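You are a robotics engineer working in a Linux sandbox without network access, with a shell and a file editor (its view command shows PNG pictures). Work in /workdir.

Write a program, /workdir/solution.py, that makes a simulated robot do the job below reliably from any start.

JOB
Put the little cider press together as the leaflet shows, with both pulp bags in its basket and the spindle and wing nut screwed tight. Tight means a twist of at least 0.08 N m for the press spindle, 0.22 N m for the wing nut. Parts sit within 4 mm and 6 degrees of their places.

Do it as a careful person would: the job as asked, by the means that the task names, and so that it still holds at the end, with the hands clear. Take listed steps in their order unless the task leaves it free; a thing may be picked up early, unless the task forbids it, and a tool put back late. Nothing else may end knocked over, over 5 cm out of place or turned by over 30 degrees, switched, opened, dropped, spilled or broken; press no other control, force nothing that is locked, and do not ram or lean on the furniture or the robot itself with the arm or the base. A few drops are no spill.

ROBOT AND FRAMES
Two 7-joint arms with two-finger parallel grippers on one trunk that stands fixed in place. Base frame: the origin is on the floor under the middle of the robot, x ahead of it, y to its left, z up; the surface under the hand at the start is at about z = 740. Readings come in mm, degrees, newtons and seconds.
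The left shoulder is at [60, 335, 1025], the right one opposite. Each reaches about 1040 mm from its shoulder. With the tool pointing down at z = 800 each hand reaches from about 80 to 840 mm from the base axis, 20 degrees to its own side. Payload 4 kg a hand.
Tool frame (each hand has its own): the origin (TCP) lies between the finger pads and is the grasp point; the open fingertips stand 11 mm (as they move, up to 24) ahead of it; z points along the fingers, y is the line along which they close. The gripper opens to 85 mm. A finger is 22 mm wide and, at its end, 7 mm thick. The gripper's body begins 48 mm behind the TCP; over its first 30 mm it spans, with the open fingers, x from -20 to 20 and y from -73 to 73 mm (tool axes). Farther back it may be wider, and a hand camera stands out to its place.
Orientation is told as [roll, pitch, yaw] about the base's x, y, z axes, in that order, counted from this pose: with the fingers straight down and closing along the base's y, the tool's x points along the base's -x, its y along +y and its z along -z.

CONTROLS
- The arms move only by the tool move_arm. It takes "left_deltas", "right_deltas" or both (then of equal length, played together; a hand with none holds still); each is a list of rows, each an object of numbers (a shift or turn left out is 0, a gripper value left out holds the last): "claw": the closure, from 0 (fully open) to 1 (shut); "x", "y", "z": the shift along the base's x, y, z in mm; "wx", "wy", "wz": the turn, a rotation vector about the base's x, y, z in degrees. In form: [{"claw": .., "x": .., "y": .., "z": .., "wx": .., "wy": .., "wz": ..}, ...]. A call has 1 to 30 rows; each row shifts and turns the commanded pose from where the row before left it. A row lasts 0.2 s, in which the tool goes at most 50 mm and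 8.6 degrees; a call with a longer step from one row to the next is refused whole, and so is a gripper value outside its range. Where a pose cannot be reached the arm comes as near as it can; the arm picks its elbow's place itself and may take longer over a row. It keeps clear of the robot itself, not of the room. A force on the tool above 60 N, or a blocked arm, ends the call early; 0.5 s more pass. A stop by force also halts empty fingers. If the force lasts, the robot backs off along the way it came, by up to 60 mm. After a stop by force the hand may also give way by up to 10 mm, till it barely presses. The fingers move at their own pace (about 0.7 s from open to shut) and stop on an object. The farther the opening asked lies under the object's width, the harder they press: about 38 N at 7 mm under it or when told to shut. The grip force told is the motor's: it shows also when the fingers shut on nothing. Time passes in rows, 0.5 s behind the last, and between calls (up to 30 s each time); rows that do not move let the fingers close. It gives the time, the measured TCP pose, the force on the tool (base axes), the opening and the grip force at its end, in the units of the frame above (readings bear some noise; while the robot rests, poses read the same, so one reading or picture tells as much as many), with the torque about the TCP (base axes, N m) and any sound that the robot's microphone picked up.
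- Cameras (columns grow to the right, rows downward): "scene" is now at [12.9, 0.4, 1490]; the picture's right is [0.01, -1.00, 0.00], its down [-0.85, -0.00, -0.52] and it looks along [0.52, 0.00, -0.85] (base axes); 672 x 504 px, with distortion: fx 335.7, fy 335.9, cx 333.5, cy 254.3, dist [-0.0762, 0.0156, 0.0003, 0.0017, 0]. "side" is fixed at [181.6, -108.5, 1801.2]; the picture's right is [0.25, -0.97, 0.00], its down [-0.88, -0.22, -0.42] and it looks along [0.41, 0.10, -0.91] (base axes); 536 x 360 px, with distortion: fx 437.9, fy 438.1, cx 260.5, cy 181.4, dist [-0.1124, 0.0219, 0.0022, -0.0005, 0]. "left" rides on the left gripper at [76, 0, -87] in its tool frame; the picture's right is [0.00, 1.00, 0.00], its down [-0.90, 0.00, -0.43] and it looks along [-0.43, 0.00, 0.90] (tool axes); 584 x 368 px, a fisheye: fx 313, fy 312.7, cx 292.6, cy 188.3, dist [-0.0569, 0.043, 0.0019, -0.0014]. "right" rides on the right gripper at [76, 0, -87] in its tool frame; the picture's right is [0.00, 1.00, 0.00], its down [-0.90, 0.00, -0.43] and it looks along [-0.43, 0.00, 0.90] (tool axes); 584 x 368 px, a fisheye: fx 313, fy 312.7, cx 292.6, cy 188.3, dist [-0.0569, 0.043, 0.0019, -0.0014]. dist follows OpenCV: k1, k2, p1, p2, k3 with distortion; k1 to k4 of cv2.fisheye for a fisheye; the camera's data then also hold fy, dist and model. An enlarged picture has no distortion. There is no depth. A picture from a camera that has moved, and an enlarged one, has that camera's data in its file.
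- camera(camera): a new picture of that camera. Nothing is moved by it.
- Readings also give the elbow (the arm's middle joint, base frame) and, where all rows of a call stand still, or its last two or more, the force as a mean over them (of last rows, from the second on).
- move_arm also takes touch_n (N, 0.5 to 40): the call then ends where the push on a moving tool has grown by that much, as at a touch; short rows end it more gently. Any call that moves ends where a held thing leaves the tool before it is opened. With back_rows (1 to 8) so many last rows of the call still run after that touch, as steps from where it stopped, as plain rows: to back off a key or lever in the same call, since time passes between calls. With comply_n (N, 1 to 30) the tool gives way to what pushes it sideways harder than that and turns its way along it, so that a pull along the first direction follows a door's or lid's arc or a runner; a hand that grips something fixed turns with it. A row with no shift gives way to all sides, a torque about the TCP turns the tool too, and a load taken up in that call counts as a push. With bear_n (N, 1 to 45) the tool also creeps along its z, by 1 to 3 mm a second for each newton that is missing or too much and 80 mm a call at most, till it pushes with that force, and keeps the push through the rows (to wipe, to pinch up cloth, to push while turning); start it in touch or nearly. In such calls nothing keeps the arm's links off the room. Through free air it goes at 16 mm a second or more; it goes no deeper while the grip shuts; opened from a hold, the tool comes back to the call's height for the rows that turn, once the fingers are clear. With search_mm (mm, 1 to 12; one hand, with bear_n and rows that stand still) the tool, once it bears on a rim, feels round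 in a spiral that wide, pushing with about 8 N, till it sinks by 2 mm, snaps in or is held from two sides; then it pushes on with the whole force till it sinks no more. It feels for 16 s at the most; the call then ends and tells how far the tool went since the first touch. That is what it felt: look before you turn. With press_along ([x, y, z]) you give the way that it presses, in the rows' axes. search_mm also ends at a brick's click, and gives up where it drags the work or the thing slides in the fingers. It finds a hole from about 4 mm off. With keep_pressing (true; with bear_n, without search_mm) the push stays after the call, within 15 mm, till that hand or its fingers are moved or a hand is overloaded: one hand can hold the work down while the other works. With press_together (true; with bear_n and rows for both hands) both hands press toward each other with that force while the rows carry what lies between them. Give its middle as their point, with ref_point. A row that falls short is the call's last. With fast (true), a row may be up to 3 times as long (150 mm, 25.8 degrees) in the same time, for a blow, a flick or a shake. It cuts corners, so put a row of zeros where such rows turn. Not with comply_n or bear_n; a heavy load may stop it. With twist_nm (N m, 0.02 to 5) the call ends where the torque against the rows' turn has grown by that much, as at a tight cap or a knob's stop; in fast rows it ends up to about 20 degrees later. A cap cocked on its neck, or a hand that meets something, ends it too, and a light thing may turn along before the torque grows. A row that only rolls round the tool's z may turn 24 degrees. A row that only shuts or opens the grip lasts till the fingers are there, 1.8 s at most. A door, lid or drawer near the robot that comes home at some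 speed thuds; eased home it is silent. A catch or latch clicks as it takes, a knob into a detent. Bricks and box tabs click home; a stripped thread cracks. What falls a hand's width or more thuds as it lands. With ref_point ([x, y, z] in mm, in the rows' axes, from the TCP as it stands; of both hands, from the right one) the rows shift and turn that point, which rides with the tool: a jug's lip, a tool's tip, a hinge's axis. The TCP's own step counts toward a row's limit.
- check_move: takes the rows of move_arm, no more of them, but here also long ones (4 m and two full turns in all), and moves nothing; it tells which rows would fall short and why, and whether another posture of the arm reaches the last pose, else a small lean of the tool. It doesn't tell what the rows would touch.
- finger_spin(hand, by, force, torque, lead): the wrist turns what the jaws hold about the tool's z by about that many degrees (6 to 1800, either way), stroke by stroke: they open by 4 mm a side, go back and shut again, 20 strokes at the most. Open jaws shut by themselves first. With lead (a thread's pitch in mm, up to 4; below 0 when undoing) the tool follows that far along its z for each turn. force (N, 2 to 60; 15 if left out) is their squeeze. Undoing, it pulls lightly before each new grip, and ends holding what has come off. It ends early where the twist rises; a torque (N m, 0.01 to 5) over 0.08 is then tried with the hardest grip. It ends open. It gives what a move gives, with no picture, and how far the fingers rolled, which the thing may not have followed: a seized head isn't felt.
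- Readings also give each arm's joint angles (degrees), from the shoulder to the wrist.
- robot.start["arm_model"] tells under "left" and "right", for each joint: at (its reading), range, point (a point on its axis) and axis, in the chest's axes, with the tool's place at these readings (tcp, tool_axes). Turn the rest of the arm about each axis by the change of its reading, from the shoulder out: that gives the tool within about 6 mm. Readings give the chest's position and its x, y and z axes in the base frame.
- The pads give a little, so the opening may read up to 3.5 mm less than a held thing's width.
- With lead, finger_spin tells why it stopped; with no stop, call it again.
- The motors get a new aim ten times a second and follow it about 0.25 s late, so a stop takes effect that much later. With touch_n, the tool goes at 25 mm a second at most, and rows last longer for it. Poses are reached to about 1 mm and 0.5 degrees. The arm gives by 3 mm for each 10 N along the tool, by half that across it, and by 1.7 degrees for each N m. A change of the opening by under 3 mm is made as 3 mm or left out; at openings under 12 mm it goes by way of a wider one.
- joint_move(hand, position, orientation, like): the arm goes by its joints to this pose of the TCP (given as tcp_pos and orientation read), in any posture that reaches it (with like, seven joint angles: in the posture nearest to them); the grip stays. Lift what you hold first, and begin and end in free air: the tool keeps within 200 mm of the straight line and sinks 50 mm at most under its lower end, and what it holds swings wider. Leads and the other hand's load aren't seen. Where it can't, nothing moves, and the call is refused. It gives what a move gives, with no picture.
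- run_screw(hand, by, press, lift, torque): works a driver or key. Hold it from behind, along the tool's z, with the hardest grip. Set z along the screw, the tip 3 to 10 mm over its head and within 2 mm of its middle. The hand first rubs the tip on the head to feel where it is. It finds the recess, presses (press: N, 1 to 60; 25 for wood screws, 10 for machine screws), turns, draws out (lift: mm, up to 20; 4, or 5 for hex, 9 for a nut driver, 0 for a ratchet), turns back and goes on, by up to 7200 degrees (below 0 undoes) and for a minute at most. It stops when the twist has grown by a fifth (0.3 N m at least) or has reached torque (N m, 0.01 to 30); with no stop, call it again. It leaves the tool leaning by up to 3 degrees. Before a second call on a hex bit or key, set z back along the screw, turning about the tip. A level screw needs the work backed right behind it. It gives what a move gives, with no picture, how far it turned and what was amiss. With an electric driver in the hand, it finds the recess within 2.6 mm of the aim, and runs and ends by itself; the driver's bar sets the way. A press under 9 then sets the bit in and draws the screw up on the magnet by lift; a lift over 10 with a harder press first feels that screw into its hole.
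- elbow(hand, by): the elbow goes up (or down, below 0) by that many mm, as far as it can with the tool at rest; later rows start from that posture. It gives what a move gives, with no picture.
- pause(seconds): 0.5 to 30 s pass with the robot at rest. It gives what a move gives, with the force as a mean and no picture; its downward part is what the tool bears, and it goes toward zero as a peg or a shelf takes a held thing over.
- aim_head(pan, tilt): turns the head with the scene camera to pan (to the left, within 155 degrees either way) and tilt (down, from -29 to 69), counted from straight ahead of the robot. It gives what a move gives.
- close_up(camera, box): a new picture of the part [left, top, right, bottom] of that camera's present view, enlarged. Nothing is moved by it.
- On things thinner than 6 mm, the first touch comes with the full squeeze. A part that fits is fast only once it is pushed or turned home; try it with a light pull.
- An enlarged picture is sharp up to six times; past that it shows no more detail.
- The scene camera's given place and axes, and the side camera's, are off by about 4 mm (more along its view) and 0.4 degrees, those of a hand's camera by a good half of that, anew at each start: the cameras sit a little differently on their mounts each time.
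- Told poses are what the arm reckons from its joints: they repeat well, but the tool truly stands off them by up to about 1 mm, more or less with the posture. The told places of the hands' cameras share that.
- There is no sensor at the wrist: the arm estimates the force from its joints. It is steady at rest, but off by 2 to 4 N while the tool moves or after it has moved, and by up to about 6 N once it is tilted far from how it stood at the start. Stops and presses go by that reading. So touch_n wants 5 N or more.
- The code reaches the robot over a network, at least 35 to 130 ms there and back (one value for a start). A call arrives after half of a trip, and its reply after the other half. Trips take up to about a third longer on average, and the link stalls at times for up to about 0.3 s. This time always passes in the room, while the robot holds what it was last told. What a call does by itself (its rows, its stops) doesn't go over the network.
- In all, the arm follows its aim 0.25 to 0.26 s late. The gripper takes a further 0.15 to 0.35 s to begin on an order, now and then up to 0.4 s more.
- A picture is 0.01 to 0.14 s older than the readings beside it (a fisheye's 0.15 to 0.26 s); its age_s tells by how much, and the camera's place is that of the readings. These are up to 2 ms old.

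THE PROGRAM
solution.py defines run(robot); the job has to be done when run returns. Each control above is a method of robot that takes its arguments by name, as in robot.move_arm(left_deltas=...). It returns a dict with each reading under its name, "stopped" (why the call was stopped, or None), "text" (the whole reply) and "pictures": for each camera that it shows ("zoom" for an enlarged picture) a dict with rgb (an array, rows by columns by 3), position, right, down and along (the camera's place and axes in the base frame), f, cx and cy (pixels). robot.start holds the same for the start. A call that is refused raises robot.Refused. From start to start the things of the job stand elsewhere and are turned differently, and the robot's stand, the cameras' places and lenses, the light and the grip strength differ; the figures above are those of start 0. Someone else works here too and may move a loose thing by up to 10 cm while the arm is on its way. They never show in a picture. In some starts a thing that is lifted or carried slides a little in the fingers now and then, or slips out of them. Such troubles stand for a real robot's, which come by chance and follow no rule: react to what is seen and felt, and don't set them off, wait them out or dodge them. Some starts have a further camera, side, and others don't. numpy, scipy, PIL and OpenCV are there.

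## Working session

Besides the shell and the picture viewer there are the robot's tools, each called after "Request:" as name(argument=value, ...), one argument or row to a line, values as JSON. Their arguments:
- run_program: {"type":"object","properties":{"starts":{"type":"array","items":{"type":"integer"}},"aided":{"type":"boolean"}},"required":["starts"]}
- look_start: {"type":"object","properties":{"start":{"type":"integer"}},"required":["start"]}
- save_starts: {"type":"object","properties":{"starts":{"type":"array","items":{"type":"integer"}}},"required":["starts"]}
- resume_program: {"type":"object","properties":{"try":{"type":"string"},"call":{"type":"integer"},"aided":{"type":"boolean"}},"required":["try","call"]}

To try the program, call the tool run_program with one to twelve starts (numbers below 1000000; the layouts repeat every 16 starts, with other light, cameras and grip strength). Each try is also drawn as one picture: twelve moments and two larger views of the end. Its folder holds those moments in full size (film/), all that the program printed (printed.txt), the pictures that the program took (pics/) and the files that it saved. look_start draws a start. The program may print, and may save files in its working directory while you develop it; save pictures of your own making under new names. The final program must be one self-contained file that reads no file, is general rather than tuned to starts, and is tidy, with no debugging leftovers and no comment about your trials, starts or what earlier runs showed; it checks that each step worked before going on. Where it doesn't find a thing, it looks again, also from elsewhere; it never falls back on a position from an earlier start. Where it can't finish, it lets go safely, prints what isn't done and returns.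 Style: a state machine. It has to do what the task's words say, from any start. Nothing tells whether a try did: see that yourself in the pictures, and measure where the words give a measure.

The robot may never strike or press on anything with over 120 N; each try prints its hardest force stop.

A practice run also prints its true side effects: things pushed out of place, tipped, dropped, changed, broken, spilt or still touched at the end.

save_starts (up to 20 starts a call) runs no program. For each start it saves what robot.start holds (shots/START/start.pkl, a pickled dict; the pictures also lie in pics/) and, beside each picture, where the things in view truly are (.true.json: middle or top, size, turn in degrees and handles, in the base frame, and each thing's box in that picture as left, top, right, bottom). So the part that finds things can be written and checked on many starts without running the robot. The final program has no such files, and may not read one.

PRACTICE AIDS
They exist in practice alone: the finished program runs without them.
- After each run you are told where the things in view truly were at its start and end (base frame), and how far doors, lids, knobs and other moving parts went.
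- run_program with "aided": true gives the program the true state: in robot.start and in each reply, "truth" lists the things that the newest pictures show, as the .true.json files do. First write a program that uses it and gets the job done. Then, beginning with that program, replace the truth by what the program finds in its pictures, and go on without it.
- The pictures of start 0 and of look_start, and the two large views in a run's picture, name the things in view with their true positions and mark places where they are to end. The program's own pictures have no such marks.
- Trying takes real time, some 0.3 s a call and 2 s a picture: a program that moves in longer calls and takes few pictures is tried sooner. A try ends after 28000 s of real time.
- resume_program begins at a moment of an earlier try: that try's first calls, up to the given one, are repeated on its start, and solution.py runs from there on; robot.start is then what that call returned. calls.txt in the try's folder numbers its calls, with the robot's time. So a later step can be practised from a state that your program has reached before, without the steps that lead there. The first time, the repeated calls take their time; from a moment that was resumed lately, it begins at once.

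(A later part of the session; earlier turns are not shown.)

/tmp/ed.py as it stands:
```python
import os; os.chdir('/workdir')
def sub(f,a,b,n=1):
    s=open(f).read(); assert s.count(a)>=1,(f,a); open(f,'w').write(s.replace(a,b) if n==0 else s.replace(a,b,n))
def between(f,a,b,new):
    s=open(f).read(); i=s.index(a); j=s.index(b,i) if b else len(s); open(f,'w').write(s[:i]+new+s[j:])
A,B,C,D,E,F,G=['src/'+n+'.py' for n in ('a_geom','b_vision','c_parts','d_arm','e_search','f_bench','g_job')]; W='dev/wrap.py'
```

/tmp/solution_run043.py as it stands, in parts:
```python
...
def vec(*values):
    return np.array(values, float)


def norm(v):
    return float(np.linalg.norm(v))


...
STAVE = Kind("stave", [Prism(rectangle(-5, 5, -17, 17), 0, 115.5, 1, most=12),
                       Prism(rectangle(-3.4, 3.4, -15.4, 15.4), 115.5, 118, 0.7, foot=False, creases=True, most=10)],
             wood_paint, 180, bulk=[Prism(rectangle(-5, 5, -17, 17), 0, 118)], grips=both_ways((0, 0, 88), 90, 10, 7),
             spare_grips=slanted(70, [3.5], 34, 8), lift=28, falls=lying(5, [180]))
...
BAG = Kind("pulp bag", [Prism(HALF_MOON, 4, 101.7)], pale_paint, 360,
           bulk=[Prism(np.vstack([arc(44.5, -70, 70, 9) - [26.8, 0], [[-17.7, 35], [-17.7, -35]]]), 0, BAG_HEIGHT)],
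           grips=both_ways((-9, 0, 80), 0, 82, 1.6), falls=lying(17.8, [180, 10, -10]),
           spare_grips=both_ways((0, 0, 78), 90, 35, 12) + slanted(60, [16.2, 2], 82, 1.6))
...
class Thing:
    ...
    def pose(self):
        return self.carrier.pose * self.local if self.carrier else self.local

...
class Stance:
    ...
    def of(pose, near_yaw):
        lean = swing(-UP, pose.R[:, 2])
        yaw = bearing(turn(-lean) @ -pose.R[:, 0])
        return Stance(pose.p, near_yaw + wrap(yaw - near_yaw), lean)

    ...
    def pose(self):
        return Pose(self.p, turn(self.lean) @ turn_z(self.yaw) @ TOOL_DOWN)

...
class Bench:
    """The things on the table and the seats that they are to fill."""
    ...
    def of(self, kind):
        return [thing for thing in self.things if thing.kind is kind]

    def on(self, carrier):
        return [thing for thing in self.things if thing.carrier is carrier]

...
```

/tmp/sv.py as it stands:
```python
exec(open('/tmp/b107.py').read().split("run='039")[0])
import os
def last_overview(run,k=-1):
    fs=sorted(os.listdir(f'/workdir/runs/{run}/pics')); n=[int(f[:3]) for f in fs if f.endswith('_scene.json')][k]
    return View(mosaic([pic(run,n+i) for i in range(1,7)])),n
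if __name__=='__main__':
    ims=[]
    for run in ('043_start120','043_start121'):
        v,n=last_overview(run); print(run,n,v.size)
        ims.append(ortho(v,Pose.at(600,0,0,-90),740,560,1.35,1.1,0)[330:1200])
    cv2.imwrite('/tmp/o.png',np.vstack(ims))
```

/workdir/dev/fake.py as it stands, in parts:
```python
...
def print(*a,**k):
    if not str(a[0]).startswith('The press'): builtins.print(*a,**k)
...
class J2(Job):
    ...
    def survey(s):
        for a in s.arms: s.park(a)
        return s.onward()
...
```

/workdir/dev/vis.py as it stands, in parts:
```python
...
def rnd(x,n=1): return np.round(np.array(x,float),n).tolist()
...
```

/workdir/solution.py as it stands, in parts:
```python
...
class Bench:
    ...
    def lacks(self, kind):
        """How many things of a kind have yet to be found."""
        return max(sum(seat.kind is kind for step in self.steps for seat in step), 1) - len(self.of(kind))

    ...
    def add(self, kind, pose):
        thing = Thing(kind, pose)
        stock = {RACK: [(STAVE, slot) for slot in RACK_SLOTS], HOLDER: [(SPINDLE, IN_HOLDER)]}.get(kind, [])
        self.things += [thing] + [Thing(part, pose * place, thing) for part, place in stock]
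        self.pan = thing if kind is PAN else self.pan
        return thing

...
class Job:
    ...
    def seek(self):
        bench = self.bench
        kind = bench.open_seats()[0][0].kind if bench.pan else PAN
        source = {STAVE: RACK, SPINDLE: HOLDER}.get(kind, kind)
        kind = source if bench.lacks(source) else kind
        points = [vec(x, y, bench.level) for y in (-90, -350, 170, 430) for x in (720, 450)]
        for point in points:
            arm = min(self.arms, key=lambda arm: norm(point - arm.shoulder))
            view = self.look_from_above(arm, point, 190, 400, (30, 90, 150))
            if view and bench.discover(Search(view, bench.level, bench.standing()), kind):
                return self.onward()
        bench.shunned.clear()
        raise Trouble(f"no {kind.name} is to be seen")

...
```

```bash
cd /workdir && cat src/[a-z]_*.py > solution.py && python3 /tmp/lint.py; awk 'length>120' solution.py; cat > /tmp/p8.py <<'E'
__name__='x'
exec(open('/tmp/sv.py').read())
run='044_start8'
b=Bench(); b.survey(last_overview(run,1)[0])
st=min(b.of(STAVE),key=lambda t:norm(t.middle-vec(465,285,805))); b.things.remove(st); b.upset={STAVE,BAG}
for k in (-3,-2,-1):
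    b.survey(last_overview(run,k)[0]); print([(t.kind.name,rnd(t.middle,0),round(t.pose.tilt)) for t in b.on(None) if t.kind in (STAVE,BAG)],len(b.things))
E
(timeout 400 python3 dev/fake.py 0 1 2 3 4 5 6 7 > /tmp/d1.txt 2>&1; timeout 100 python3 /tmp/p8.py >> /tmp/d1.txt 2>&1 ) & timeout 400 python3 dev/fake.py 8 9 10 11 12 13 14 15 > /tmp/d2.txt 2>&1; wait; cut -c1-170 /tmp/d1.txt /tmp/d2.txt; diff /tmp/solution_run043.py solution.py
```

```text
once: ['__call__', '__mul__', '__post_init__', 'calibrate', 'check', 'choose', 'drag', 'find_pan', 'finish', 'give_up', 'pull_pan', 'recover', 'screw_nut', 'screw_spindle', 'seek', 'set_down', 'square_bag']
attrs never read: set()
unused in red_paint {'light'}
unused in wood_paint {'light'}
unused in pale_paint {'light'}
unused in walnut_paint {'light'}
unused in brass_paint {'light'}
unused in iron_paint {'red'}
0 ok 932s cpu 14 p bag:r>(520,-180)L0 p bag:l>(680,60)L10 board:r>(481,-208)L0 block:r>(520,-180)L0 block:r>(520,-180)L2 asher:r>(480,-200)L15 g nut:r>(500,-200)L0
1 ok 799s cpu 11 board:r>(552,-181)L0 asher:r>(420,-240)L0 g nut:r>(580,-120)L0
2 ok 1016s cpu 12 p bag:r>(520,-180)L0 p bag:r>(580,-80)L17 board:r>(556,-100)L0 board:r>(600,-56)L0 block:r>(520,-180)L0 block:r>(580,-120)L0 g nut:r>(580,-120)L0
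3 ok 907s cpu 13 p bag:r>(600,-100)L0 p bag:r>(620,-60)L8 board:r>(552,-79)L0 board:r>(581,-152)L0 block:r>(560,-140)L0 block:r>(560,-140)L0
4 ok 819s cpu 11 p bag:r>(560,-140)L0 block:r>(380,-260)L0 g nut:r>(580,-120)L0
5 ok 898s cpu 13 p bag:r>(440,-240)L0 board:r>(440,-264)L0 block:r>(620,-60)L0 g nut:r>(560,-140)L0
6 ok 823s cpu 10 p bag:r>(460,-220)L0 p bag:l>(680,400)L10 asher:r>(540,-160)L0 g nut:r>(600,-100)L0
7 ok 904s cpu 11 p bag:r>(460,100)L0 p bag:r>(460,100)L0 block:r>(460,-220)L0 block:r>(520,-140)L0 asher:r>(500,-180)L0
[('pulp bag', [469.0, -260.0, 792.0], 0), ('pulp bag', [555.0, -85.0, 792.0], 0), ('stave', [440.0, -42.0, 745.0], 90)] 22
[('pulp bag', [469.0, -260.0, 792.0], 0), ('pulp bag', [555.0, -85.0, 792.0], 0), ('stave', [454.0, 7.0, 745.0], 90)] 22
[('pulp bag', [469.0, -260.0, 792.0], 0), ('pulp bag', [453.0, -59.0, 792.0], 0), ('stave', [454.0, 7.0, 745.0], 90)] 22
8 ok 884s cpu 11 p bag:r>(500,-80)L0 board:r>(501,-188)L0 block:r>(460,-220)L0 block:r>(540,-160)L0 g nut:r>(500,-200)L0
9 ok 884s cpu 12 p bag:r>(460,120)L0 p bag:r>(460,80)L10 board:r>(480,-116)L0 block:r>(520,-180)L0 block:r>(520,-180)L0
10 ok 811s cpu 10 board:r>(621,-112)L0 asher:r>(540,-160)L0
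11 ok 887s cpu 11 p bag:l>(640,0)L10 board:r>(539,-132)L0 block:r>(580,-120)L0 asher:r>(660,0)L7 g nut:r>(620,-60)L0
12 ok 776s cpu 9 block:r>(620,-60)L0 g nut:r>(520,-180)L0
13 ok 891s cpu 12 p bag:r>(460,-220)L0 block:r>(560,-140)L0 asher:r>(560,-140)L0 g nut:r>(500,-200)L0
14 ok 941s cpu 13 p bag:r>(500,-60)L0 p bag:l>(720,300)L15 board:r>(564,-160)L0 block:r>(580,-120)L8 block:r>(600,-100)L3 asher:r>(540,-160)L0 g nut:r>(580,-120)L11
15 ok 882s cpu 11 p bag:r>(600,-80)L0 board:r>(492,-179)L0 block:r>(540,-160)L0 asher:r>(580,-120)L0 g nut:r>(640,-40)L5
949c949,950
< SURE = 1.0
---
> SURE, CLEAR = 1.0, 1.45
> TINTS = (vec(0, 0, 0), vec(0, 0.18, 0.06))
987c988,989
<     def paint(self, kind):
---
>     def paint(self, kind, tint):
>         """How much each pixel has the kind's colour, in a light of this tint."""
989c991
<         return np.where(margin, 0, kind.paint(*self.small.colours())).astype(np.float32)
---
>         return np.where(margin, 0, kind.paint(*self.small.colours() - tint[:, None, None])).astype(np.float32)
1030c1032
<     def guesses(self, kind, rest, near, yaws):
---
>     def guesses(self, kind, rest, near, yaws, tint):
1040c1042
<         paint, guesses = self.paint(kind), []
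---
>         paint, guesses = self.paint(kind, tint), []
1080,1085c1082,1091
<         for guess, score in [guess for rest in rests or [kind.rest] for guess in self.guesses(kind, rest, near, yaws)]:
<             pose, share = fit(view, kind.shape, guess, (6, 6, 0, 0, 0, 8 * bool(kind.period)), reaches)
<             thing = Thing(kind, pose)
<             overlap = (gap_to(self.known, pose(kind.skin)) < 2).mean()
<             if inset(WORK_AREA, thing.middle) > 0 and all(norm(thing.middle - point) > 20 for point in shunned):
<                 sightings.append((thing, score + share - 3 * max(overlap - 0.03, 0)))
---
>         for tint in TINTS if kind.paint else TINTS[:1]:
>             guesses = [guess for rest in rests or [kind.rest] for guess in self.guesses(kind, rest, near, yaws, tint)]
>             for guess, score in guesses:
>                 pose, share = fit(view, kind.shape, guess, (6, 6, 0, 0, 0, 8 * bool(kind.period)), reaches)
>                 thing = Thing(kind, pose)
>                 overlap = (gap_to(self.known, pose(kind.skin)) < 2).mean()
>                 if inset(WORK_AREA, thing.middle) > 0 and all(norm(thing.middle - point) > 20 for point in shunned):
>                     sightings.append((thing, score + share - 3 * max(overlap - 0.03, 0)))
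>             if best(sightings)[1] > CLEAR:
>                 break
1218a1225,1231
>     def seat_for(self, kind):
>         return next((seat for step in self.open_seats() for seat in step if seat.kind is kind), None)
> 
>     def waiting(self):
>         """The parts on the table that have yet to go into the press."""
>         return [thing for thing in self.on(None) if self.seat_for(thing.kind)]
> 
1244,1246c1257,1258
<             found, score = search.find(self.looks(kind), shunned=shunned)
<             if kind in self.upset and kind.falls:
<                 found, score = best([(found, score), search.find(kind, rests=kind.falls, shunned=shunned)])
---
>             rests = [kind.rest] + kind.falls * (kind in self.upset)
>             found, score = search.find(self.looks(kind), rests=rests, shunned=shunned)
1297c1309,1310
<         for height in (self.headroom(), *TRAVEL_HEIGHTS) if to_table else TRAVEL_HEIGHTS:
---
>         heights = (self.headroom(), *TRAVEL_HEIGHTS) if to_table else TRAVEL_HEIGHTS
>         for least, height in itertools.product((NEAR, 2.5), heights):
1305c1318
<                 if min(room for _, room in across) >= NEAR and min(room for _, room in down) > 0:
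---
>                 if min(room for _, room in across) >= least and min(room for _, room in down) > 0:
1316,1317c1329,1330
<         foot = skin([Prism(hull(kind.corners - kind.middle), 4, 4)], 12)
<         radius = np.linalg.norm(foot, axis=1).max()
---
>         foot = skin([Prism(hull(kind.corners - kind.middle), 4, 24)], 12)
>         radius = np.linalg.norm(foot[:, :2], axis=1).max()
1337c1350,1351
<     With a seat, the goal is the part's pose in the pan's frame; without, it is a spot on the table.
---
>     With a seat, the goal is the part's pose in the pan's frame; without, it is a spot on the table. Without a grip,
>     the part is dragged there.
1406,1410c1420,1421
< def relay_plan(bench, arms, builder, parts, seat, spared=()):
<     """A way to set one of the parts down where the builder can take it to the seat, if there is one.
< 
<     The table within reach of the spared arms is left free.
<     """
---
> def relay_plan(bench, arms, builder, parts, seat, allowed=lambda spot: True):
>     """A way to set one of the parts down on an allowed spot where the builder can take it to the seat, if any."""
1415,1416c1426
<         return bench.free_poses(part, lambda spot: arm.spans(spot) and builder.spans(spot)
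<                                 and not any(other.spans(spot, -90) for other in spared))
---
>         return bench.free_poses(part, lambda spot: arm.spans(spot) and builder.spans(spot) and allowed(spot))
1447a1458,1498
> def fetching_plan(bench, arms, builder, parts, seat):
>     """A way to take one of the parts to the seat or toward it, if there is one."""
>     return (direct_plan(bench, builder, parts, seat) or relay_plan(bench, arms, builder, parts, seat)
>             or righting_plan(bench, arms, builder, parts, seat))
> 
> 
> def drags(bench, arms, part, shift):
>     """The ways in which shut fingers can bear on a part's middle and draw it along by a shift."""
>     for arm, yaw, tilt in itertools.product(arms, ALL_ROUND, (0, 15, -15)):
>         tool = Stance(part.middle + UP * fingertip(0), yaw).pose.turned_about(part.middle, heading(yaw + 90) * tilt)
>         start = arm.eased(arm.stance_for(tool), spare=15)
>         stances = start.steps(start.shifted(shift), 30, 8) + [start]
>         if norm(start.lean) < 25 and all(arm.reaches(stance, 6) for stance in stances):
>             room = bench.room(arm, np.vstack([stance.pose(hand_skin(0)) for stance in stances]), part)
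>             if room > 3:
>                 cost = strain(arm, start) + max(18 - room, 0) / 3 + norm(start.lean) / 8
>                 yield Plan(arm, part, None, part.pose.inverse() * start.pose, part.pose.shifted(shift), cost=cost)
> 
> 
> def dragging_plan(bench, arms, builder, part, seat):
>     """A way to draw a low part out from among its neighbours to where a hand can take it, if there is one."""
>     pose, others = part.pose, bench.standing(part)
>     if part.carrier or part.kind is HOOP or part.corners[:, 2].max() > bench.level + 45:
>         return None
>     outline = skin([Prism(hull(part.corners), bench.level + 4, bench.level + 25)], 7)
> 
>     def contacts(shift):
>         return (gap_to(others, outline + shift) < 1.5).sum()
> 
>     shifts = [heading(angle) * length for angle in range(0, 360, 15) for length in (40, 70, 110, 160)]
>     shifts = [shift for shift in shifts if inset(bench.area, outline + shift).min() > 5
>               and all(contacts(shift * share) <= contacts(0) for share in np.linspace(0, 1, 9))]
>     for shift in sorted(shifts, key=lambda shift: norm(shift) / 5 - gap_to(others, outline + shift).min())[:20]:
>         part.put(pose.shifted(shift))
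>         takeable = fetching_plan(bench, arms, builder, [part], seat)
>         part.put(pose)
>         if takeable and (plans := list(drags(bench, arms, part, shift))):
>             return min(plans, key=lambda plan: plan.cost)
>     return None
> 
> 
1450,1451c1501
<     seats = {seat.kind: seat for step in bench.open_seats() for seat in step}
<     parts = [part for part in bench.on(None) if part.kind in seats and helper.spans(part.middle, -40)]
---
>     parts = [part for part in bench.waiting() if helper.spans(part.middle, -40)]
1453c1503,1504
<         if plan := relay_plan(bench, [builder], builder, [part], seats[part.kind], [helper]):
---
>         if plan := relay_plan(bench, [builder], builder, [part], bench.seat_for(part.kind),
>                               lambda spot: not helper.spans(spot, -90)):
1462c1513
< BAG_TUCK = 1.2
---
> BAG_TUCK, DRAG_PUSH = 1.2, 12.0
1464c1515
< MOST_TROUBLES, MOST_STATES = 8, 500
---
> MOST_TROUBLES, MOST_DETOURS, MOST_STATES = 8, 8, 500
1473a1525
>     DRAG = "drags the part clear of its neighbours"
1500c1552
<         self.troubles = self.corrections = 0
---
>         self.troubles = self.corrections = self.detours = 0
1790,1792c1842,1846
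<         self.plan = (direct_plan(bench, builder, parts, seat) or relay_plan(bench, self.arms, builder, parts, seat)
<                      or righting_plan(bench, self.arms, builder, parts, seat)
<                      or clearing_plan(bench, builder, self.helper))
---
>         self.plan = fetching_plan(bench, self.arms, builder, parts, seat)
>         if not self.plan and self.detours < MOST_DETOURS:
>             self.detours += 1
>             plans = (dragging_plan(bench, self.arms, builder, part, seat) for part in parts)
>             self.plan = next(filter(None, plans), None) or clearing_plan(bench, builder, self.helper)
1795c1849,1860
<         return State.PICK
---
>         return State.PICK if self.plan.grip else State.DRAG
> 
>     def drag(self):
>         plan = self.plan
>         arm, shift = plan.arm, plan.goal.p - plan.part.pose.p
>         self.travel(arm, plan.over(45), 0)
>         self.sight(arm, plan.part)
>         arm.feel(plan.over(0), plan.pick, force=6)
>         arm.bear(DRAG_PUSH, press_along=[0, 0, -1])
>         arm.play(arm.rows([arm.goal.shifted(shift)], 6), bear_n=DRAG_PUSH, press_along=[0, 0, -1])
>         self.rise(arm, 45)
>         return State.SURVEY
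1987c2052
<         self.troubles = self.corrections = 0
---
>         self.troubles = self.corrections = self.detours = 0
```

```bash
cd /workdir && python3 - <<'E'
exec(open('/tmp/ed.py').read())
sub(G,'''        kind = source if bench.lacks(source) else kind
''','''        kind = source if bench.lacks(source) else kind
        bench.upset.add(kind)
''')
E
cat src/[a-z]_*.py > solution.py && python3 -c "import solution" && awk 'length>120' solution.py; timeout 100 python3 dev/fake.py 3 | cut -c1-60; rm -rf /tmp/src_bak13; cp -r src /tmp/src_bak13; cp solution.py /tmp/solution_run046.py; tail -3 solution.py
```

```text
3 ok 907s cpu 11 p bag:r>(600,-100)L0 p bag:r>(620,-60)L8 bo

def run(robot):
    Job(robot).run()
```

Request:
run_program(
  starts=[128,129,130,131,132,133,134,135,136,137,138,139],
)

```text
start 128: the program ran to its end; ended at 1717 s after 965 calls; force stops 0; side effects: none; picture: runs/046_start128/film.png
truly, at the start (base frame, mm): cider press pan middle [533.0, -9.0, 767.0], turned -172.0 degrees; oak stave middle [466.0, 335.0, 805.0], turned -90.0 degrees; oak stave middle [466.0, 285.0, 805.0], turned -90.0 degrees; oak stave middle [466.0, 235.0, 805.0], turned -90.0 degrees; oak stave middle [466.0, 185.0, 805.0], turned -90.0 degrees; oak stave middle [521.0, 335.0, 805.0], turned -90.0 degrees; oak stave middle [521.0, 285.0, 805.0], turned -90.0 degrees; oak stave middle [521.0, 235.0, 805.0], turned -90.0 degrees; oak stave middle [521.0, 185.0, 805.0], turned -90.0 degrees; basket hoop middle [703.0, 282.0, 749.0], turned 2.0 degrees; pulp bag middle [735.0, -206.0, 792.0], turned -134.0 degrees; half round board middle [675.0, -489.0, 753.0], turned -102.0 degrees; pressing block middle [785.0, -353.0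, 752.0], turned 101.0 degrees; pulp bag middle [732.0, -28.0, 792.0], turned -151.0 degrees; half round board middle [452.0, -209.0, 753.0], turned -155.0 degrees; pressing block middle [600.0, -198.0, 752.0], turned 102.0 degrees
truly, at the end (base frame, mm): cider press pan middle [533.0, -9.0, 767.0], turned -172.0 degrees; oak stave middle [563.0, -68.0, 835.0], turned -149.0 degrees; oak stave middle [507.0, 27.0, 835.0], turned -149.0 degrees; oak stave middle [488.0, -48.0, 835.0], turned -59.0 degrees; oak stave middle [521.0, -73.0, 835.0], turned 166.0 degrees; oak stave middle [588.0, -34.0, 835.0], turned -104.0 degrees; oak stave middle [482.0, -7.0, 835.0], turned -104.0 degrees; oak stave middle [548.0, 32.0, 835.0], turned 166.0 degrees; oak stave middle [582.0, 7.0, 835.0], turned -59.0 degrees; basket hoop middle [535.0, -20.0, 887.0], turned -19.0 degrees; pulp bag middle [559.0, -15.0, 828.0], turned 12.0 degrees; half round board middle [511.0, -23.0, 893.0], turned -172.0 degrees; pressing block middle [532.0, 1.0, 904.0], turned 8.0 degrees; pulp bag middle [510.0, -24.0, 828.0], turned -171.0 degrees; half round board middle [559.0, -18.0, 893.0], turned 8.0 degrees; pressing block middle [538.0, -41.0, 904.0], turned 8.0 degrees
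Trouble while the robot sets the part down within the builder's reach: the board has left the fingers.
Trouble while the robot takes the part: the fingers did not get the washer.
Trouble while the robot puts the part into its seat: the washer has left the fingers.
The press is put together.

start 129: the program ran to its end; ended at 1537 s after 849 calls; force stops 0; side effects: none; picture: runs/046_start129/film.png
truly, at the start (base frame, mm): cider press pan middle [501.0, 170.0, 767.0], turned -92.0 degrees; oak stave middle [416.0, 485.0, 805.0], turned -90.0 degrees; oak stave middle [416.0, 435.0, 805.0], turned -90.0 degrees; oak stave middle [416.0, 385.0, 805.0], turned -90.0 degrees; oak stave middle [416.0, 335.0, 805.0], turned -90.0 degrees; oak stave middle [471.0, 485.0, 805.0], turned -90.0 degrees; oak stave middle [471.0, 435.0, 805.0], turned -90.0 degrees; oak stave middle [471.0, 385.0, 805.0], turned -90.0 degrees; oak stave middle [471.0, 335.0, 805.0], turned -90.0 degrees; basket hoop middle [658.0, 445.0, 749.0], turned 171.0 degrees; pulp bag middle [662.0, 91.0, 792.0], turned 8.0 degrees; half round board middle [597.0, -298.0, 753.0], turned 49.0 degrees; pressing block middle [448.0, -201.0, 752.0], turned 91.0 degrees; pulp bag middle [638.0, -57.0, 792.0], turned 150.0 degrees; half round board middle [501.0, 17.0, 753.0], turned -79.0 degrees; pressing block middle [402.0, -11.0, 752.0], turned 76.0 degrees
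truly, at the end (base frame, mm): cider press pan middle [501.0, 170.0, 767.0], turned -92.0 degrees; oak stave middle [563.0, 148.0, 835.0], turned -114.0 degrees; oak stave middle [462.0, 150.0, 835.0], turned -69.0 degrees; oak stave middle [494.0, 221.0, 835.0], turned -159.0 degrees; oak stave middle [536.0, 220.0, 835.0], turned -24.0 degrees; oak stave middle [565.0, 190.0, 835.0], turned -69.0 degrees; oak stave middle [463.0, 192.0, 835.0], turned -114.0 degrees; oak stave middle [491.0, 120.0, 835.0], turned -24.0 degrees; oak stave middle [533.0, 118.0, 835.0], turned -159.0 degrees; basket hoop middle [513.0, 170.0, 887.0], turned 169.0 degrees; pulp bag middle [514.0, 142.0, 828.0], turned -90.0 degrees; half round board middle [514.0, 195.0, 893.0], turned 88.0 degrees; pressing block middle [491.0, 170.0, 904.0], turned 88.0 degrees; pulp bag middle [516.0, 194.0, 828.0], turned 87.0 degrees; half round board middle [511.0, 146.0, 893.0], turned -94.0 degrees; pressing block middle [535.0, 168.0, 904.0], turned 88.0 degrees
The press is put together.

start 130: the program ran to its end; ended at 1649 s after 902 calls; force stops 0; side effects: none; picture: runs/046_start130/film.png
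truly, at the start (base frame, mm): cider press pan middle [701.0, 79.0, 767.0], turned 82.0 degrees; oak stave middle [516.0, 385.0, 805.0], turned -90.0 degrees; oak stave middle [516.0, 335.0, 805.0], turned -90.0 degrees; oak stave middle [516.0, 285.0, 805.0], turned -90.0 degrees; oak stave middle [516.0, 235.0, 805.0], turned -90.0 degrees; oak stave middle [571.0, 385.0, 805.0], turned -90.0 degrees; oak stave middle [571.0, 335.0, 805.0], turned -90.0 degrees; oak stave middle [571.0, 285.0, 805.0], turned -90.0 degrees; oak stave middle [571.0, 235.0, 805.0], turned -90.0 degrees; basket hoop middle [695.0, 393.0, 749.0], turned -97.0 degrees; pulp bag middle [834.0, -113.0, 792.0], turned 175.0 degrees; half round board middle [721.0, -110.0, 753.0], turned -72.0 degrees; pressing block middle [715.0, -342.0, 752.0], turned 45.0 degrees; pulp bag middle [704.0, -425.0, 792.0], turned -73.0 degrees; half round board middle [530.0, -320.0, 753.0], turned 65.0 degrees; pressing block middle [639.0, -182.0, 752.0], turned 84.0 degrees
truly, at the end (base frame, mm): cider press pan middle [659.0, 99.0, 767.0], turned 83.0 degrees; oak stave middle [594.0, 86.0, 835.0], turned -74.0 degrees; oak stave middle [621.0, 52.0, 835.0], turned -29.0 degrees; oak stave middle [662.0, 47.0, 835.0], turned -164.0 degrees; oak stave middle [695.0, 73.0, 835.0], turned -119.0 degrees; oak stave middle [599.0, 127.0, 835.0], turned -119.0 degrees; oak stave middle [632.0, 153.0, 835.0], turned -164.0 degrees; oak stave middle [674.0, 148.0, 835.0], turned -29.0 degrees; oak stave middle [700.0, 115.0, 835.0], turned -74.0 degrees; basket hoop middle [648.0, 100.0, 887.0], turned -105.0 degrees; pulp bag middle [649.0, 125.0, 828.0], turned 84.0 degrees; half round board middle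 [651.0, 123.0, 893.0], turned 83.0 degrees; pressing block middle [669.0, 97.0, 904.0], turned 84.0 degrees; pulp bag middle [642.0, 76.0, 828.0], turned -98.0 degrees; half round board middle [645.0, 76.0, 893.0], turned -97.0 degrees; pressing block middle [626.0, 102.0, 904.0], turned 83.0 degrees
The press is put together.

start 131: the program ran to its end; ended at 1552 s after 865 calls; force stops 0; side effects: none; picture: runs/046_start131/film.png
truly, at the start (base frame, mm): cider press pan middle [501.0, 101.0, 767.0], turned 165.0 degrees; oak stave middle [416.0, 435.0, 805.0], turned -90.0 degrees; oak stave middle [416.0, 385.0, 805.0], turned -90.0 degrees; oak stave middle [416.0, 335.0, 805.0], turned -90.0 degrees; oak stave middle [416.0, 285.0, 805.0], turned -90.0 degrees; oak stave middle [471.0, 435.0, 805.0], turned -90.0 degrees; oak stave middle [471.0, 385.0, 805.0], turned -90.0 degrees; oak stave middle [471.0, 335.0, 805.0], turned -90.0 degrees; oak stave middle [471.0, 285.0, 805.0], turned -90.0 degrees; basket hoop middle [626.0, 478.0, 749.0], turned 7.0 degrees; pulp bag middle [783.0, -140.0, 792.0], turned 146.0 degrees; half round board middle [421.0, -377.0, 753.0], turned 80.0 degrees; pressing block middle [693.0, -288.0, 752.0], turned 68.0 degrees; pulp bag middle [649.0, -117.0, 792.0], turned -29.0 degrees; half round board middle [470.0, -273.0, 753.0], turned -135.0 degrees; pressing block middle [598.0, -300.0, 752.0], turned -55.0 degrees
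truly, at the end (base frame, mm): cider press pan middle [501.0, 101.0, 767.0], turned 165.0 degrees; oak stave middle [542.0, 57.0, 835.0], turned -127.0 degrees; oak stave middle [443.0, 82.0, 835.0], turned -82.0 degrees; oak stave middle [490.0, 144.0, 835.0], turned -172.0 degrees; oak stave middle [506.0, 35.0, 835.0], turned -172.0 degrees; oak stave middle [552.0, 98.0, 835.0], turned -82.0 degrees; oak stave middle [454.0, 123.0, 835.0], turned -127.0 degrees; oak stave middle [465.0, 46.0, 835.0], turned -37.0 degrees; oak stave middle [531.0, 134.0, 835.0], turned -37.0 degrees; basket hoop middle [498.0, 89.0, 887.0], turned -36.0 degrees; pulp bag middle [474.0, 96.0, 828.0], turned 165.0 degrees; half round board middle [474.0, 96.0, 893.0], turned 165.0 degrees; pressing block middle [492.0, 67.0, 904.0], turned -15.0 degrees; pulp bag middle [523.0, 85.0, 828.0], turned -15.0 degrees; half round board middle [522.0, 83.0, 893.0], turned -15.0 degrees; pressing block middle [504.0, 109.0, 904.0], turned -15.0 degrees
The press is put together.

start 132: the program ran to its end; ended at 1507 s after 851 calls; force stops 0; side effects: none; picture: runs/046_start132/film.png
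truly, at the start (base frame, mm): cider press pan middle [517.0, 124.0, 767.0], turned -175.0 degrees; oak stave middle [366.0, 435.0, 805.0], turned -90.0 degrees; oak stave middle [366.0, 385.0, 805.0], turned -90.0 degrees; oak stave middle [366.0, 335.0, 805.0], turned -90.0 degrees; oak stave middle [366.0, 285.0, 805.0], turned -90.0 degrees; oak stave middle [421.0, 435.0, 805.0], turned -90.0 degrees; oak stave middle [421.0, 385.0, 805.0], turned -90.0 degrees; oak stave middle [421.0, 335.0, 805.0], turned -90.0 degrees; oak stave middle [421.0, 285.0, 805.0], turned -90.0 degrees; basket hoop middle [641.0, 461.0, 749.0], turned 65.0 degrees; pulp bag middle [536.0, -80.0, 792.0], turned -20.0 degrees; half round board middle [339.0, -59.0, 753.0], turned -92.0 degrees; pressing block middle [365.0, 34.0, 752.0], turned 87.0 degrees; pulp bag middle [629.0, -382.0, 792.0], turned -69.0 degrees; half round board middle [357.0, -177.0, 753.0], turned -92.0 degrees; pressing block middle [491.0, -371.0, 752.0], turned -5.0 degrees
truly, at the end (base frame, mm): cider press pan middle [517.0, 124.0, 767.0], turned -175.0 degrees; oak stave middle [567.0, 137.0, 835.0], turned -63.0 degrees; oak stave middle [466.0, 128.0, 835.0], turned -108.0 degrees; oak stave middle [535.0, 164.0, 835.0], turned -18.0 degrees; oak stave middle [570.0, 95.0, 835.0], turned -108.0 degrees; oak stave middle [501.0, 59.0, 835.0], turned 163.0 degrees; oak stave middle [493.0, 160.0, 835.0], turned -153.0 degrees; oak stave middle [469.0, 86.0, 835.0], turned -63.0 degrees; oak stave middle [543.0, 63.0, 835.0], turned -153.0 degrees; basket hoop middle [518.0, 112.0, 888.0], turned 39.0 degrees; pulp bag middle [546.0, 112.0, 828.0], turned 3.0 degrees; half round board middle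 [495.0, 110.0, 893.0], turned -175.0 degrees; pressing block middle [520.0, 91.0, 904.0], turned -175.0 degrees; pulp bag middle [493.0, 109.0, 828.0], turned -174.0 degrees; half round board middle [544.0, 115.0, 893.0], turned 5.0 degrees; pressing block middle [516.0, 133.0, 904.0], turned 5.0 degrees
Trouble while the robot sets the part down within the builder's reach: the block has left the fingers.
The press is put together.

start 133: the program ran to its end; ended at 1484 s after 841 calls; force stops 0; side effects: none; picture: runs/046_start133/film.png
truly, at the start (base frame, mm): cider press pan middle [485.0, 108.0, 767.0], turned -90.0 degrees; oak stave middle [366.0, 485.0, 805.0], turned -90.0 degrees; oak stave middle [366.0, 435.0, 805.0], turned -90.0 degrees; oak stave middle [366.0, 385.0, 805.0], turned -90.0 degrees; oak stave middle [366.0, 335.0, 805.0], turned -90.0 degrees; oak stave middle [421.0, 485.0, 805.0], turned -90.0 degrees; oak stave middle [421.0, 435.0, 805.0], turned -90.0 degrees; oak stave middle [421.0, 385.0, 805.0], turned -90.0 degrees; oak stave middle [421.0, 335.0, 805.0], turned -90.0 degrees; basket hoop middle [608.0, 456.0, 749.0], turned 94.0 degrees; pulp bag middle [571.0, -47.0, 792.0], turned 122.0 degrees; half round board middle [314.0, 166.0, 753.0], turned -6.0 degrees; pressing block middle [404.0, -135.0, 752.0], turned 99.0 degrees; pulp bag middle [441.0, -265.0, 792.0], turned -179.0 degrees; half round board middle [618.0, -341.0, 753.0], turned 15.0 degrees; pressing block middle [674.0, -91.0, 752.0], turned -55.0 degrees
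truly, at the end (base frame, mm): cider press pan middle [485.0, 108.0, 767.0], turned -90.0 degrees; oak stave middle [547.0, 129.0, 835.0], turned -67.0 degrees; oak stave middle [446.0, 129.0, 835.0], turned -112.0 degrees; oak stave middle [446.0, 87.0, 835.0], turned -67.0 degrees; oak stave middle [548.0, 87.0, 835.0], turned -112.0 degrees; oak stave middle [476.0, 57.0, 835.0], turned 158.0 degrees; oak stave middle [475.0, 158.0, 835.0], turned -157.0 degrees; oak stave middle [518.0, 159.0, 835.0], turned -23.0 degrees; oak stave middle [518.0, 57.0, 835.0], turned -157.0 degrees; basket hoop middle [496.0, 107.0, 887.0], turned 65.0 degrees; pulp bag middle [498.0, 83.0, 828.0], turned -89.0 degrees; half round board middle [497.0, 82.0, 893.0], turned -90.0 degrees; pressing block middle [518.0, 108.0, 904.0], turned 90.0 degrees; pulp bag middle [498.0, 133.0, 828.0], turned 90.0 degrees; half round board middle [497.0, 134.0, 893.0], turned 90.0 degrees; pressing block middle [475.0, 108.0, 904.0], turned -90.0 degrees
The press is put together.

start 134: the program ran to its end; ended at 1646 s after 908 calls; force stops 0; side effects: none; picture: runs/046_start134/film.png
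truly, at the start (base frame, mm): cider press pan middle [604.0, 163.0, 767.0], turned 95.0 degrees; oak stave middle [466.0, 485.0, 805.0], turned -90.0 degrees; oak stave middle [466.0, 435.0, 805.0], turned -90.0 degrees; oak stave middle [466.0, 385.0, 805.0], turned -90.0 degrees; oak stave middle [466.0, 335.0, 805.0], turned -90.0 degrees; oak stave middle [521.0, 485.0, 805.0], turned -90.0 degrees; oak stave middle [521.0, 435.0, 805.0], turned -90.0 degrees; oak stave middle [521.0, 385.0, 805.0], turned -90.0 degrees; oak stave middle [521.0, 335.0, 805.0], turned -90.0 degrees; basket hoop middle [722.0, 420.0, 749.0], turned -98.0 degrees; pulp bag middle [740.0, -6.0, 792.0], turned 27.0 degrees; half round board middle [628.0, -57.0, 753.0], turned -123.0 degrees; pressing block middle [523.0, -21.0, 752.0], turned 97.0 degrees; pulp bag middle [466.0, -261.0, 792.0], turned -41.0 degrees; half round board middle [440.0, -77.0, 753.0], turned 90.0 degrees; pressing block middle [444.0, -146.0, 752.0], turned 21.0 degrees
truly, at the end (base frame, mm): cider press pan middle [604.0, 163.0, 767.0], turned 95.0 degrees; oak stave middle [641.0, 187.0, 835.0], turned -62.0 degrees; oak stave middle [540.0, 178.0, 835.0], turned -108.0 degrees; oak stave middle [543.0, 136.0, 835.0], turned -63.0 degrees; oak stave middle [644.0, 145.0, 835.0], turned -107.0 degrees; oak stave middle [576.0, 109.0, 835.0], turned 163.0 degrees; oak stave middle [566.0, 211.0, 835.0], turned -153.0 degrees; oak stave middle [609.0, 214.0, 835.0], turned -18.0 degrees; oak stave middle [617.0, 113.0, 835.0], turned -153.0 degrees; basket hoop middle [592.0, 162.0, 887.0], turned -124.0 degrees; pulp bag middle [587.0, 188.0, 828.0], turned 96.0 degrees; half round board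 middle [596.0, 137.0, 893.0], turned -80.0 degrees; pressing block middle [614.0, 164.0, 904.0], turned 95.0 degrees; pulp bag middle [594.0, 136.0, 828.0], turned -86.0 degrees; half round board middle [590.0, 188.0, 893.0], turned 97.0 degrees; pressing block middle [571.0, 161.0, 904.0], turned 95.0 degrees
Trouble while the robot sets the part down within the builder's reach: the pulp bag has left the fingers.
Trouble while the robot takes the part: the washer has left the fingers.
Trouble while the robot puts the part into its seat: the wing nut has left the fingers.
The press is put together.

start 135: the program ran to its end; ended at 1675 s after 899 calls; force stops 0; side effects: none; picture: runs/046_start135/film.png
truly, at the start (base frame, mm): cider press pan middle [671.0, 78.0, 767.0], turned 1.0 degrees; oak stave middle [466.0, 385.0, 805.0], turned -90.0 degrees; oak stave middle [466.0, 335.0, 805.0], turned -90.0 degrees; oak stave middle [466.0, 285.0, 805.0], turned -90.0 degrees; oak stave middle [466.0, 235.0, 805.0], turned -90.0 degrees; oak stave middle [521.0, 385.0, 805.0], turned -90.0 degrees; oak stave middle [521.0, 335.0, 805.0], turned -90.0 degrees; oak stave middle [521.0, 285.0, 805.0], turned -90.0 degrees; oak stave middle [521.0, 235.0, 805.0], turned -90.0 degrees; basket hoop middle [658.0, 348.0, 749.0], turned 27.0 degrees; pulp bag middle [726.0, -123.0, 792.0], turned 116.0 degrees; half round board middle [484.0, -154.0, 753.0], turned -1.0 degrees; pressing block middle [656.0, -400.0, 752.0], turned 132.0 degrees; pulp bag middle [464.0, -335.0, 792.0], turned -176.0 degrees; half round board middle [464.0, -23.0, 753.0], turned 166.0 degrees; pressing block middle [715.0, -268.0, 752.0], turned 123.0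 degrees
truly, at the end (base frame, mm): cider press pan middle [642.0, 73.0, 767.0], turned 2.0 degrees; oak stave middle [692.0, 107.0, 835.0], turned -66.0 degrees; oak stave middle [620.0, 135.0, 835.0], turned -156.0 degrees; oak stave middle [661.0, 136.0, 835.0], turned -21.0 degrees; oak stave middle [693.0, 65.0, 835.0], turned -111.0 degrees; oak stave middle [622.0, 33.0, 835.0], turned -20.0 degrees; oak stave middle [590.0, 104.0, 835.0], turned -111.0 degrees; oak stave middle [592.0, 62.0, 835.0], turned -66.0 degrees; oak stave middle [664.0, 35.0, 835.0], turned -156.0 degrees; basket hoop middle [642.0, 85.0, 888.0], turned -2.0 degrees; pulp bag middle [617.0, 84.0, 828.0], turned -178.0 degrees; half round board middle [666.0, 86.0, 893.0], turned 1.0 degrees; pressing block middle [642.0, 63.0, 904.0], turned -179.0 degrees; pulp bag middle [667.0, 85.0, 828.0], turned 3.0 degrees; half round board middle [617.0, 84.0, 893.0], turned -178.0 degrees; pressing block middle [642.0, 107.0, 904.0], turned -178.0 degrees
The press is put together.

start 136: the program ran to its end; ended at 1645 s after 896 calls; force stops 0; side effects: none; picture: runs/046_start136/film.png
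truly, at the start (base frame, mm): cider press pan middle [585.0, 92.0, 767.0], turned -16.0 degrees; oak stave middle [466.0, 435.0, 805.0], turned -90.0 degrees; oak stave middle [466.0, 385.0, 805.0], turned -90.0 degrees; oak stave middle [466.0, 335.0, 805.0], turned -90.0 degrees; oak stave middle [466.0, 285.0, 805.0], turned -90.0 degrees; oak stave middle [521.0, 435.0, 805.0], turned -90.0 degrees; oak stave middle [521.0, 385.0, 805.0], turned -90.0 degrees; oak stave middle [521.0, 335.0, 805.0], turned -90.0 degrees; oak stave middle [521.0, 285.0, 805.0], turned -90.0 degrees; basket hoop middle [712.0, 432.0, 749.0], turned -67.0 degrees; pulp bag middle [547.0, -92.0, 792.0], turned 107.0 degrees; half round board middle [609.0, -274.0, 753.0], turned -80.0 degrees; pressing block middle [564.0, -185.0, 752.0], turned -55.0 degrees; pulp bag middle [463.0, -268.0, 792.0], turned -55.0 degrees; half round board middle [471.0, -170.0, 753.0], turned -90.0 degrees; pressing block middle [450.0, -392.0, 752.0], turned -169.0 degrees
truly, at the end (base frame, mm): cider press pan middle [585.0, 92.0, 767.0], turned -16.0 degrees; oak stave middle [631.0, 70.0, 835.0], turned -128.0 degrees; oak stave middle [534.0, 97.0, 835.0], turned -83.0 degrees; oak stave middle [555.0, 61.0, 835.0], turned -38.0 degrees; oak stave middle [595.0, 50.0, 835.0], turned -173.0 degrees; oak stave middle [643.0, 110.0, 835.0], turned -83.0 degrees; oak stave middle [545.0, 137.0, 835.0], turned -128.0 degrees; oak stave middle [582.0, 158.0, 835.0], turned -173.0 degrees; oak stave middle [623.0, 147.0, 835.0], turned -38.0 degrees; basket hoop middle [589.0, 106.0, 888.0], turned -81.0 degrees; pulp bag middle [615.0, 99.0, 828.0], turned -13.0 degrees; half round board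 middle [564.0, 112.0, 893.0], turned 165.0 degrees; pressing block middle [595.0, 126.0, 904.0], turned -16.0 degrees; pulp bag middle [565.0, 111.0, 828.0], turned 165.0 degrees; half round board middle [612.0, 99.0, 893.0], turned -15.0 degrees; pressing block middle [584.0, 84.0, 904.0], turned 164.0 degrees
Trouble while the robot puts the part into its seat: the pan is not to be made out where it was.
The press is put together.

start 137: the program ran to its end; ended at 1545 s after 872 calls; force stops 0; side effects: none; picture: runs/046_start137/film.png
truly, at the start (base frame, mm): cider press pan middle [622.0, 63.0, 767.0], turned -12.0 degrees; oak stave middle [466.0, 385.0, 805.0], turned -90.0 degrees; oak stave middle [466.0, 335.0, 805.0], turned -90.0 degrees; oak stave middle [466.0, 285.0, 805.0], turned -90.0 degrees; oak stave middle [466.0, 235.0, 805.0], turned -90.0 degrees; oak stave middle [521.0, 385.0, 805.0], turned -90.0 degrees; oak stave middle [521.0, 335.0, 805.0], turned -90.0 degrees; oak stave middle [521.0, 285.0, 805.0], turned -90.0 degrees; oak stave middle [521.0, 235.0, 805.0], turned -90.0 degrees; basket hoop middle [684.0, 411.0, 749.0], turned 56.0 degrees; pulp bag middle [647.0, -216.0, 792.0], turned 115.0 degrees; half round board middle [427.0, -193.0, 753.0], turned 180.0 degrees; pressing block middle [741.0, -234.0, 752.0], turned 160.0 degrees; pulp bag middle [773.0, -71.0, 792.0], turned 2.0 degrees; half round board middle [508.0, -325.0, 753.0], turned -85.0 degrees; pressing block middle [525.0, -210.0, 752.0], turned 30.0 degrees
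truly, at the end (base frame, mm): cider press pan middle [622.0, 63.0, 767.0], turned -12.0 degrees; oak stave middle [570.0, 65.0, 835.0], turned -80.0 degrees; oak stave middle [593.0, 30.0, 835.0], turned -35.0 degrees; oak stave middle [634.0, 21.0, 835.0], turned -171.0 degrees; oak stave middle [669.0, 43.0, 835.0], turned -125.0 degrees; oak stave middle [579.0, 106.0, 835.0], turned -125.0 degrees; oak stave middle [614.0, 129.0, 835.0], turned -170.0 degrees; oak stave middle [656.0, 120.0, 835.0], turned -35.0 degrees; oak stave middle [678.0, 84.0, 835.0], turned -80.0 degrees; basket hoop middle [623.0, 75.0, 887.0], turned 43.0 degrees; pulp bag middle [650.0, 68.0, 828.0], turned -12.0 degrees; half round board middle [647.0, 69.0, 893.0], turned -13.0 degrees; pressing block middle [630.0, 96.0, 904.0], turned 167.0 degrees; pulp bag middle [600.0, 80.0, 828.0], turned 165.0 degrees; half round board middle [601.0, 80.0, 893.0], turned 168.0 degrees; pressing block middle [619.0, 53.0, 904.0], turned -13.0 degrees
Trouble while the robot sets the part down within the builder's reach: the board has left the fingers.
The press is put together.

start 138: the program ran to its end; ended at 1463 s after 835 calls; force stops 0; side effects: none; picture: runs/046_start138/film.png
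truly, at the start (base frame, mm): cider press pan middle [494.0, 161.0, 767.0], turned 79.0 degrees; oak stave middle [416.0, 485.0, 805.0], turned -90.0 degrees; oak stave middle [416.0, 435.0, 805.0], turned -90.0 degrees; oak stave middle [416.0, 385.0, 805.0], turned -90.0 degrees; oak stave middle [416.0, 335.0, 805.0], turned -90.0 degrees; oak stave middle [471.0, 485.0, 805.0], turned -90.0 degrees; oak stave middle [471.0, 435.0, 805.0], turned -90.0 degrees; oak stave middle [471.0, 385.0, 805.0], turned -90.0 degrees; oak stave middle [471.0, 335.0, 805.0], turned -90.0 degrees; basket hoop middle [655.0, 489.0, 749.0], turned -127.0 degrees; pulp bag middle [687.0, 25.0, 792.0], turned 6.0 degrees; half round board middle [573.0, -92.0, 753.0], turned 43.0 degrees; pressing block middle [447.0, -205.0, 752.0], turned 74.0 degrees; pulp bag middle [335.0, -112.0, 792.0], turned 158.0 degrees; half round board middle [728.0, -145.0, 753.0], turned -160.0 degrees; pressing block middle [432.0, -44.0, 752.0], turned 2.0 degrees
truly, at the end (base frame, mm): cider press pan middle [494.0, 161.0, 767.0], turned 79.0 degrees; oak stave middle [528.0, 133.0, 835.0], turned -124.0 degrees; oak stave middle [428.0, 152.0, 835.0], turned -79.0 degrees; oak stave middle [471.0, 217.0, 835.0], turned -168.0 degrees; oak stave middle [493.0, 109.0, 835.0], turned -169.0 degrees; oak stave middle [536.0, 174.0, 835.0], turned -78.0 degrees; oak stave middle [436.0, 193.0, 835.0], turned -124.0 degrees; oak stave middle [452.0, 117.0, 835.0], turned -34.0 degrees; oak stave middle [513.0, 209.0, 835.0], turned -34.0 degrees; basket hoop middle [482.0, 164.0, 887.0], turned -143.0 degrees; pulp bag middle [492.0, 188.0, 828.0], turned 74.0 degrees; half round board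 middle [479.0, 140.0, 893.0], turned -101.0 degrees; pressing block middle [504.0, 159.0, 904.0], turned 78.0 degrees; pulp bag middle [476.0, 138.0, 828.0], turned -103.0 degrees; half round board middle [488.0, 189.0, 893.0], turned 79.0 degrees; pressing block middle [462.0, 167.0, 904.0], turned 79.0 degrees
The press is put together.

start 139: the program ran to its end; ended at 1572 s after 909 calls; force stops 0; side effects: none; picture: runs/046_start139/film.png
truly, at the start (base frame, mm): cider press pan middle [610.0, 199.0, 767.0], turned 114.0 degrees; oak stave middle [516.0, 535.0, 805.0], turned -90.0 degrees; oak stave middle [516.0, 485.0, 805.0], turned -90.0 degrees; oak stave middle [516.0, 435.0, 805.0], turned -90.0 degrees; oak stave middle [516.0, 385.0, 805.0], turned -90.0 degrees; oak stave middle [571.0, 535.0, 805.0], turned -90.0 degrees; oak stave middle [571.0, 485.0, 805.0], turned -90.0 degrees; oak stave middle [571.0, 435.0, 805.0], turned -90.0 degrees; oak stave middle [571.0, 385.0, 805.0], turned -90.0 degrees; basket hoop middle [735.0, 487.0, 749.0], turned -167.0 degrees; pulp bag middle [799.0, 138.0, 792.0], turned -145.0 degrees; half round board middle [471.0, -2.0, 753.0], turned 152.0 degrees; pressing block middle [465.0, -162.0, 752.0], turned 30.0 degrees; pulp bag middle [576.0, -37.0, 792.0], turned -117.0 degrees; half round board middle [511.0, -298.0, 753.0], turned -54.0 degrees; pressing block middle [709.0, -231.0, 752.0], turned 84.0 degrees
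truly, at the end (base frame, mm): cider press pan middle [610.0, 199.0, 767.0], turned 114.0 degrees; oak stave middle [637.0, 234.0, 835.0], turned -43.0 degrees; oak stave middle [597.0, 249.0, 835.0], turned -178.0 degrees; oak stave middle [544.0, 192.0, 835.0], turned -88.0 degrees; oak stave middle [639.0, 156.0, 835.0], turned -133.0 degrees; oak stave middle [601.0, 139.0, 835.0], turned -178.0 degrees; oak stave middle [562.0, 153.0, 835.0], turned -43.0 degrees; oak stave middle [559.0, 231.0, 835.0], turned -133.0 degrees; oak stave middle [654.0, 196.0, 835.0], turned -89.0 degrees; basket hoop middle [599.0, 194.0, 887.0], turned 159.0 degrees; pulp bag middle [589.0, 216.0, 828.0], turned 114.0 degrees; half round board middle [610.0, 170.0, 893.0], turned -66.0 degrees; pressing block middle [618.0, 203.0, 904.0], turned 114.0 degrees; pulp bag middle [612.0, 170.0, 828.0], turned -64.0 degrees; half round board middle [589.0, 217.0, 893.0], turned 114.0 degrees; pressing block middle [580.0, 184.0, 904.0], turned 114.0 degrees
Trouble while the robot takes the part: the fingers did not get the board.
The press is put together.
```

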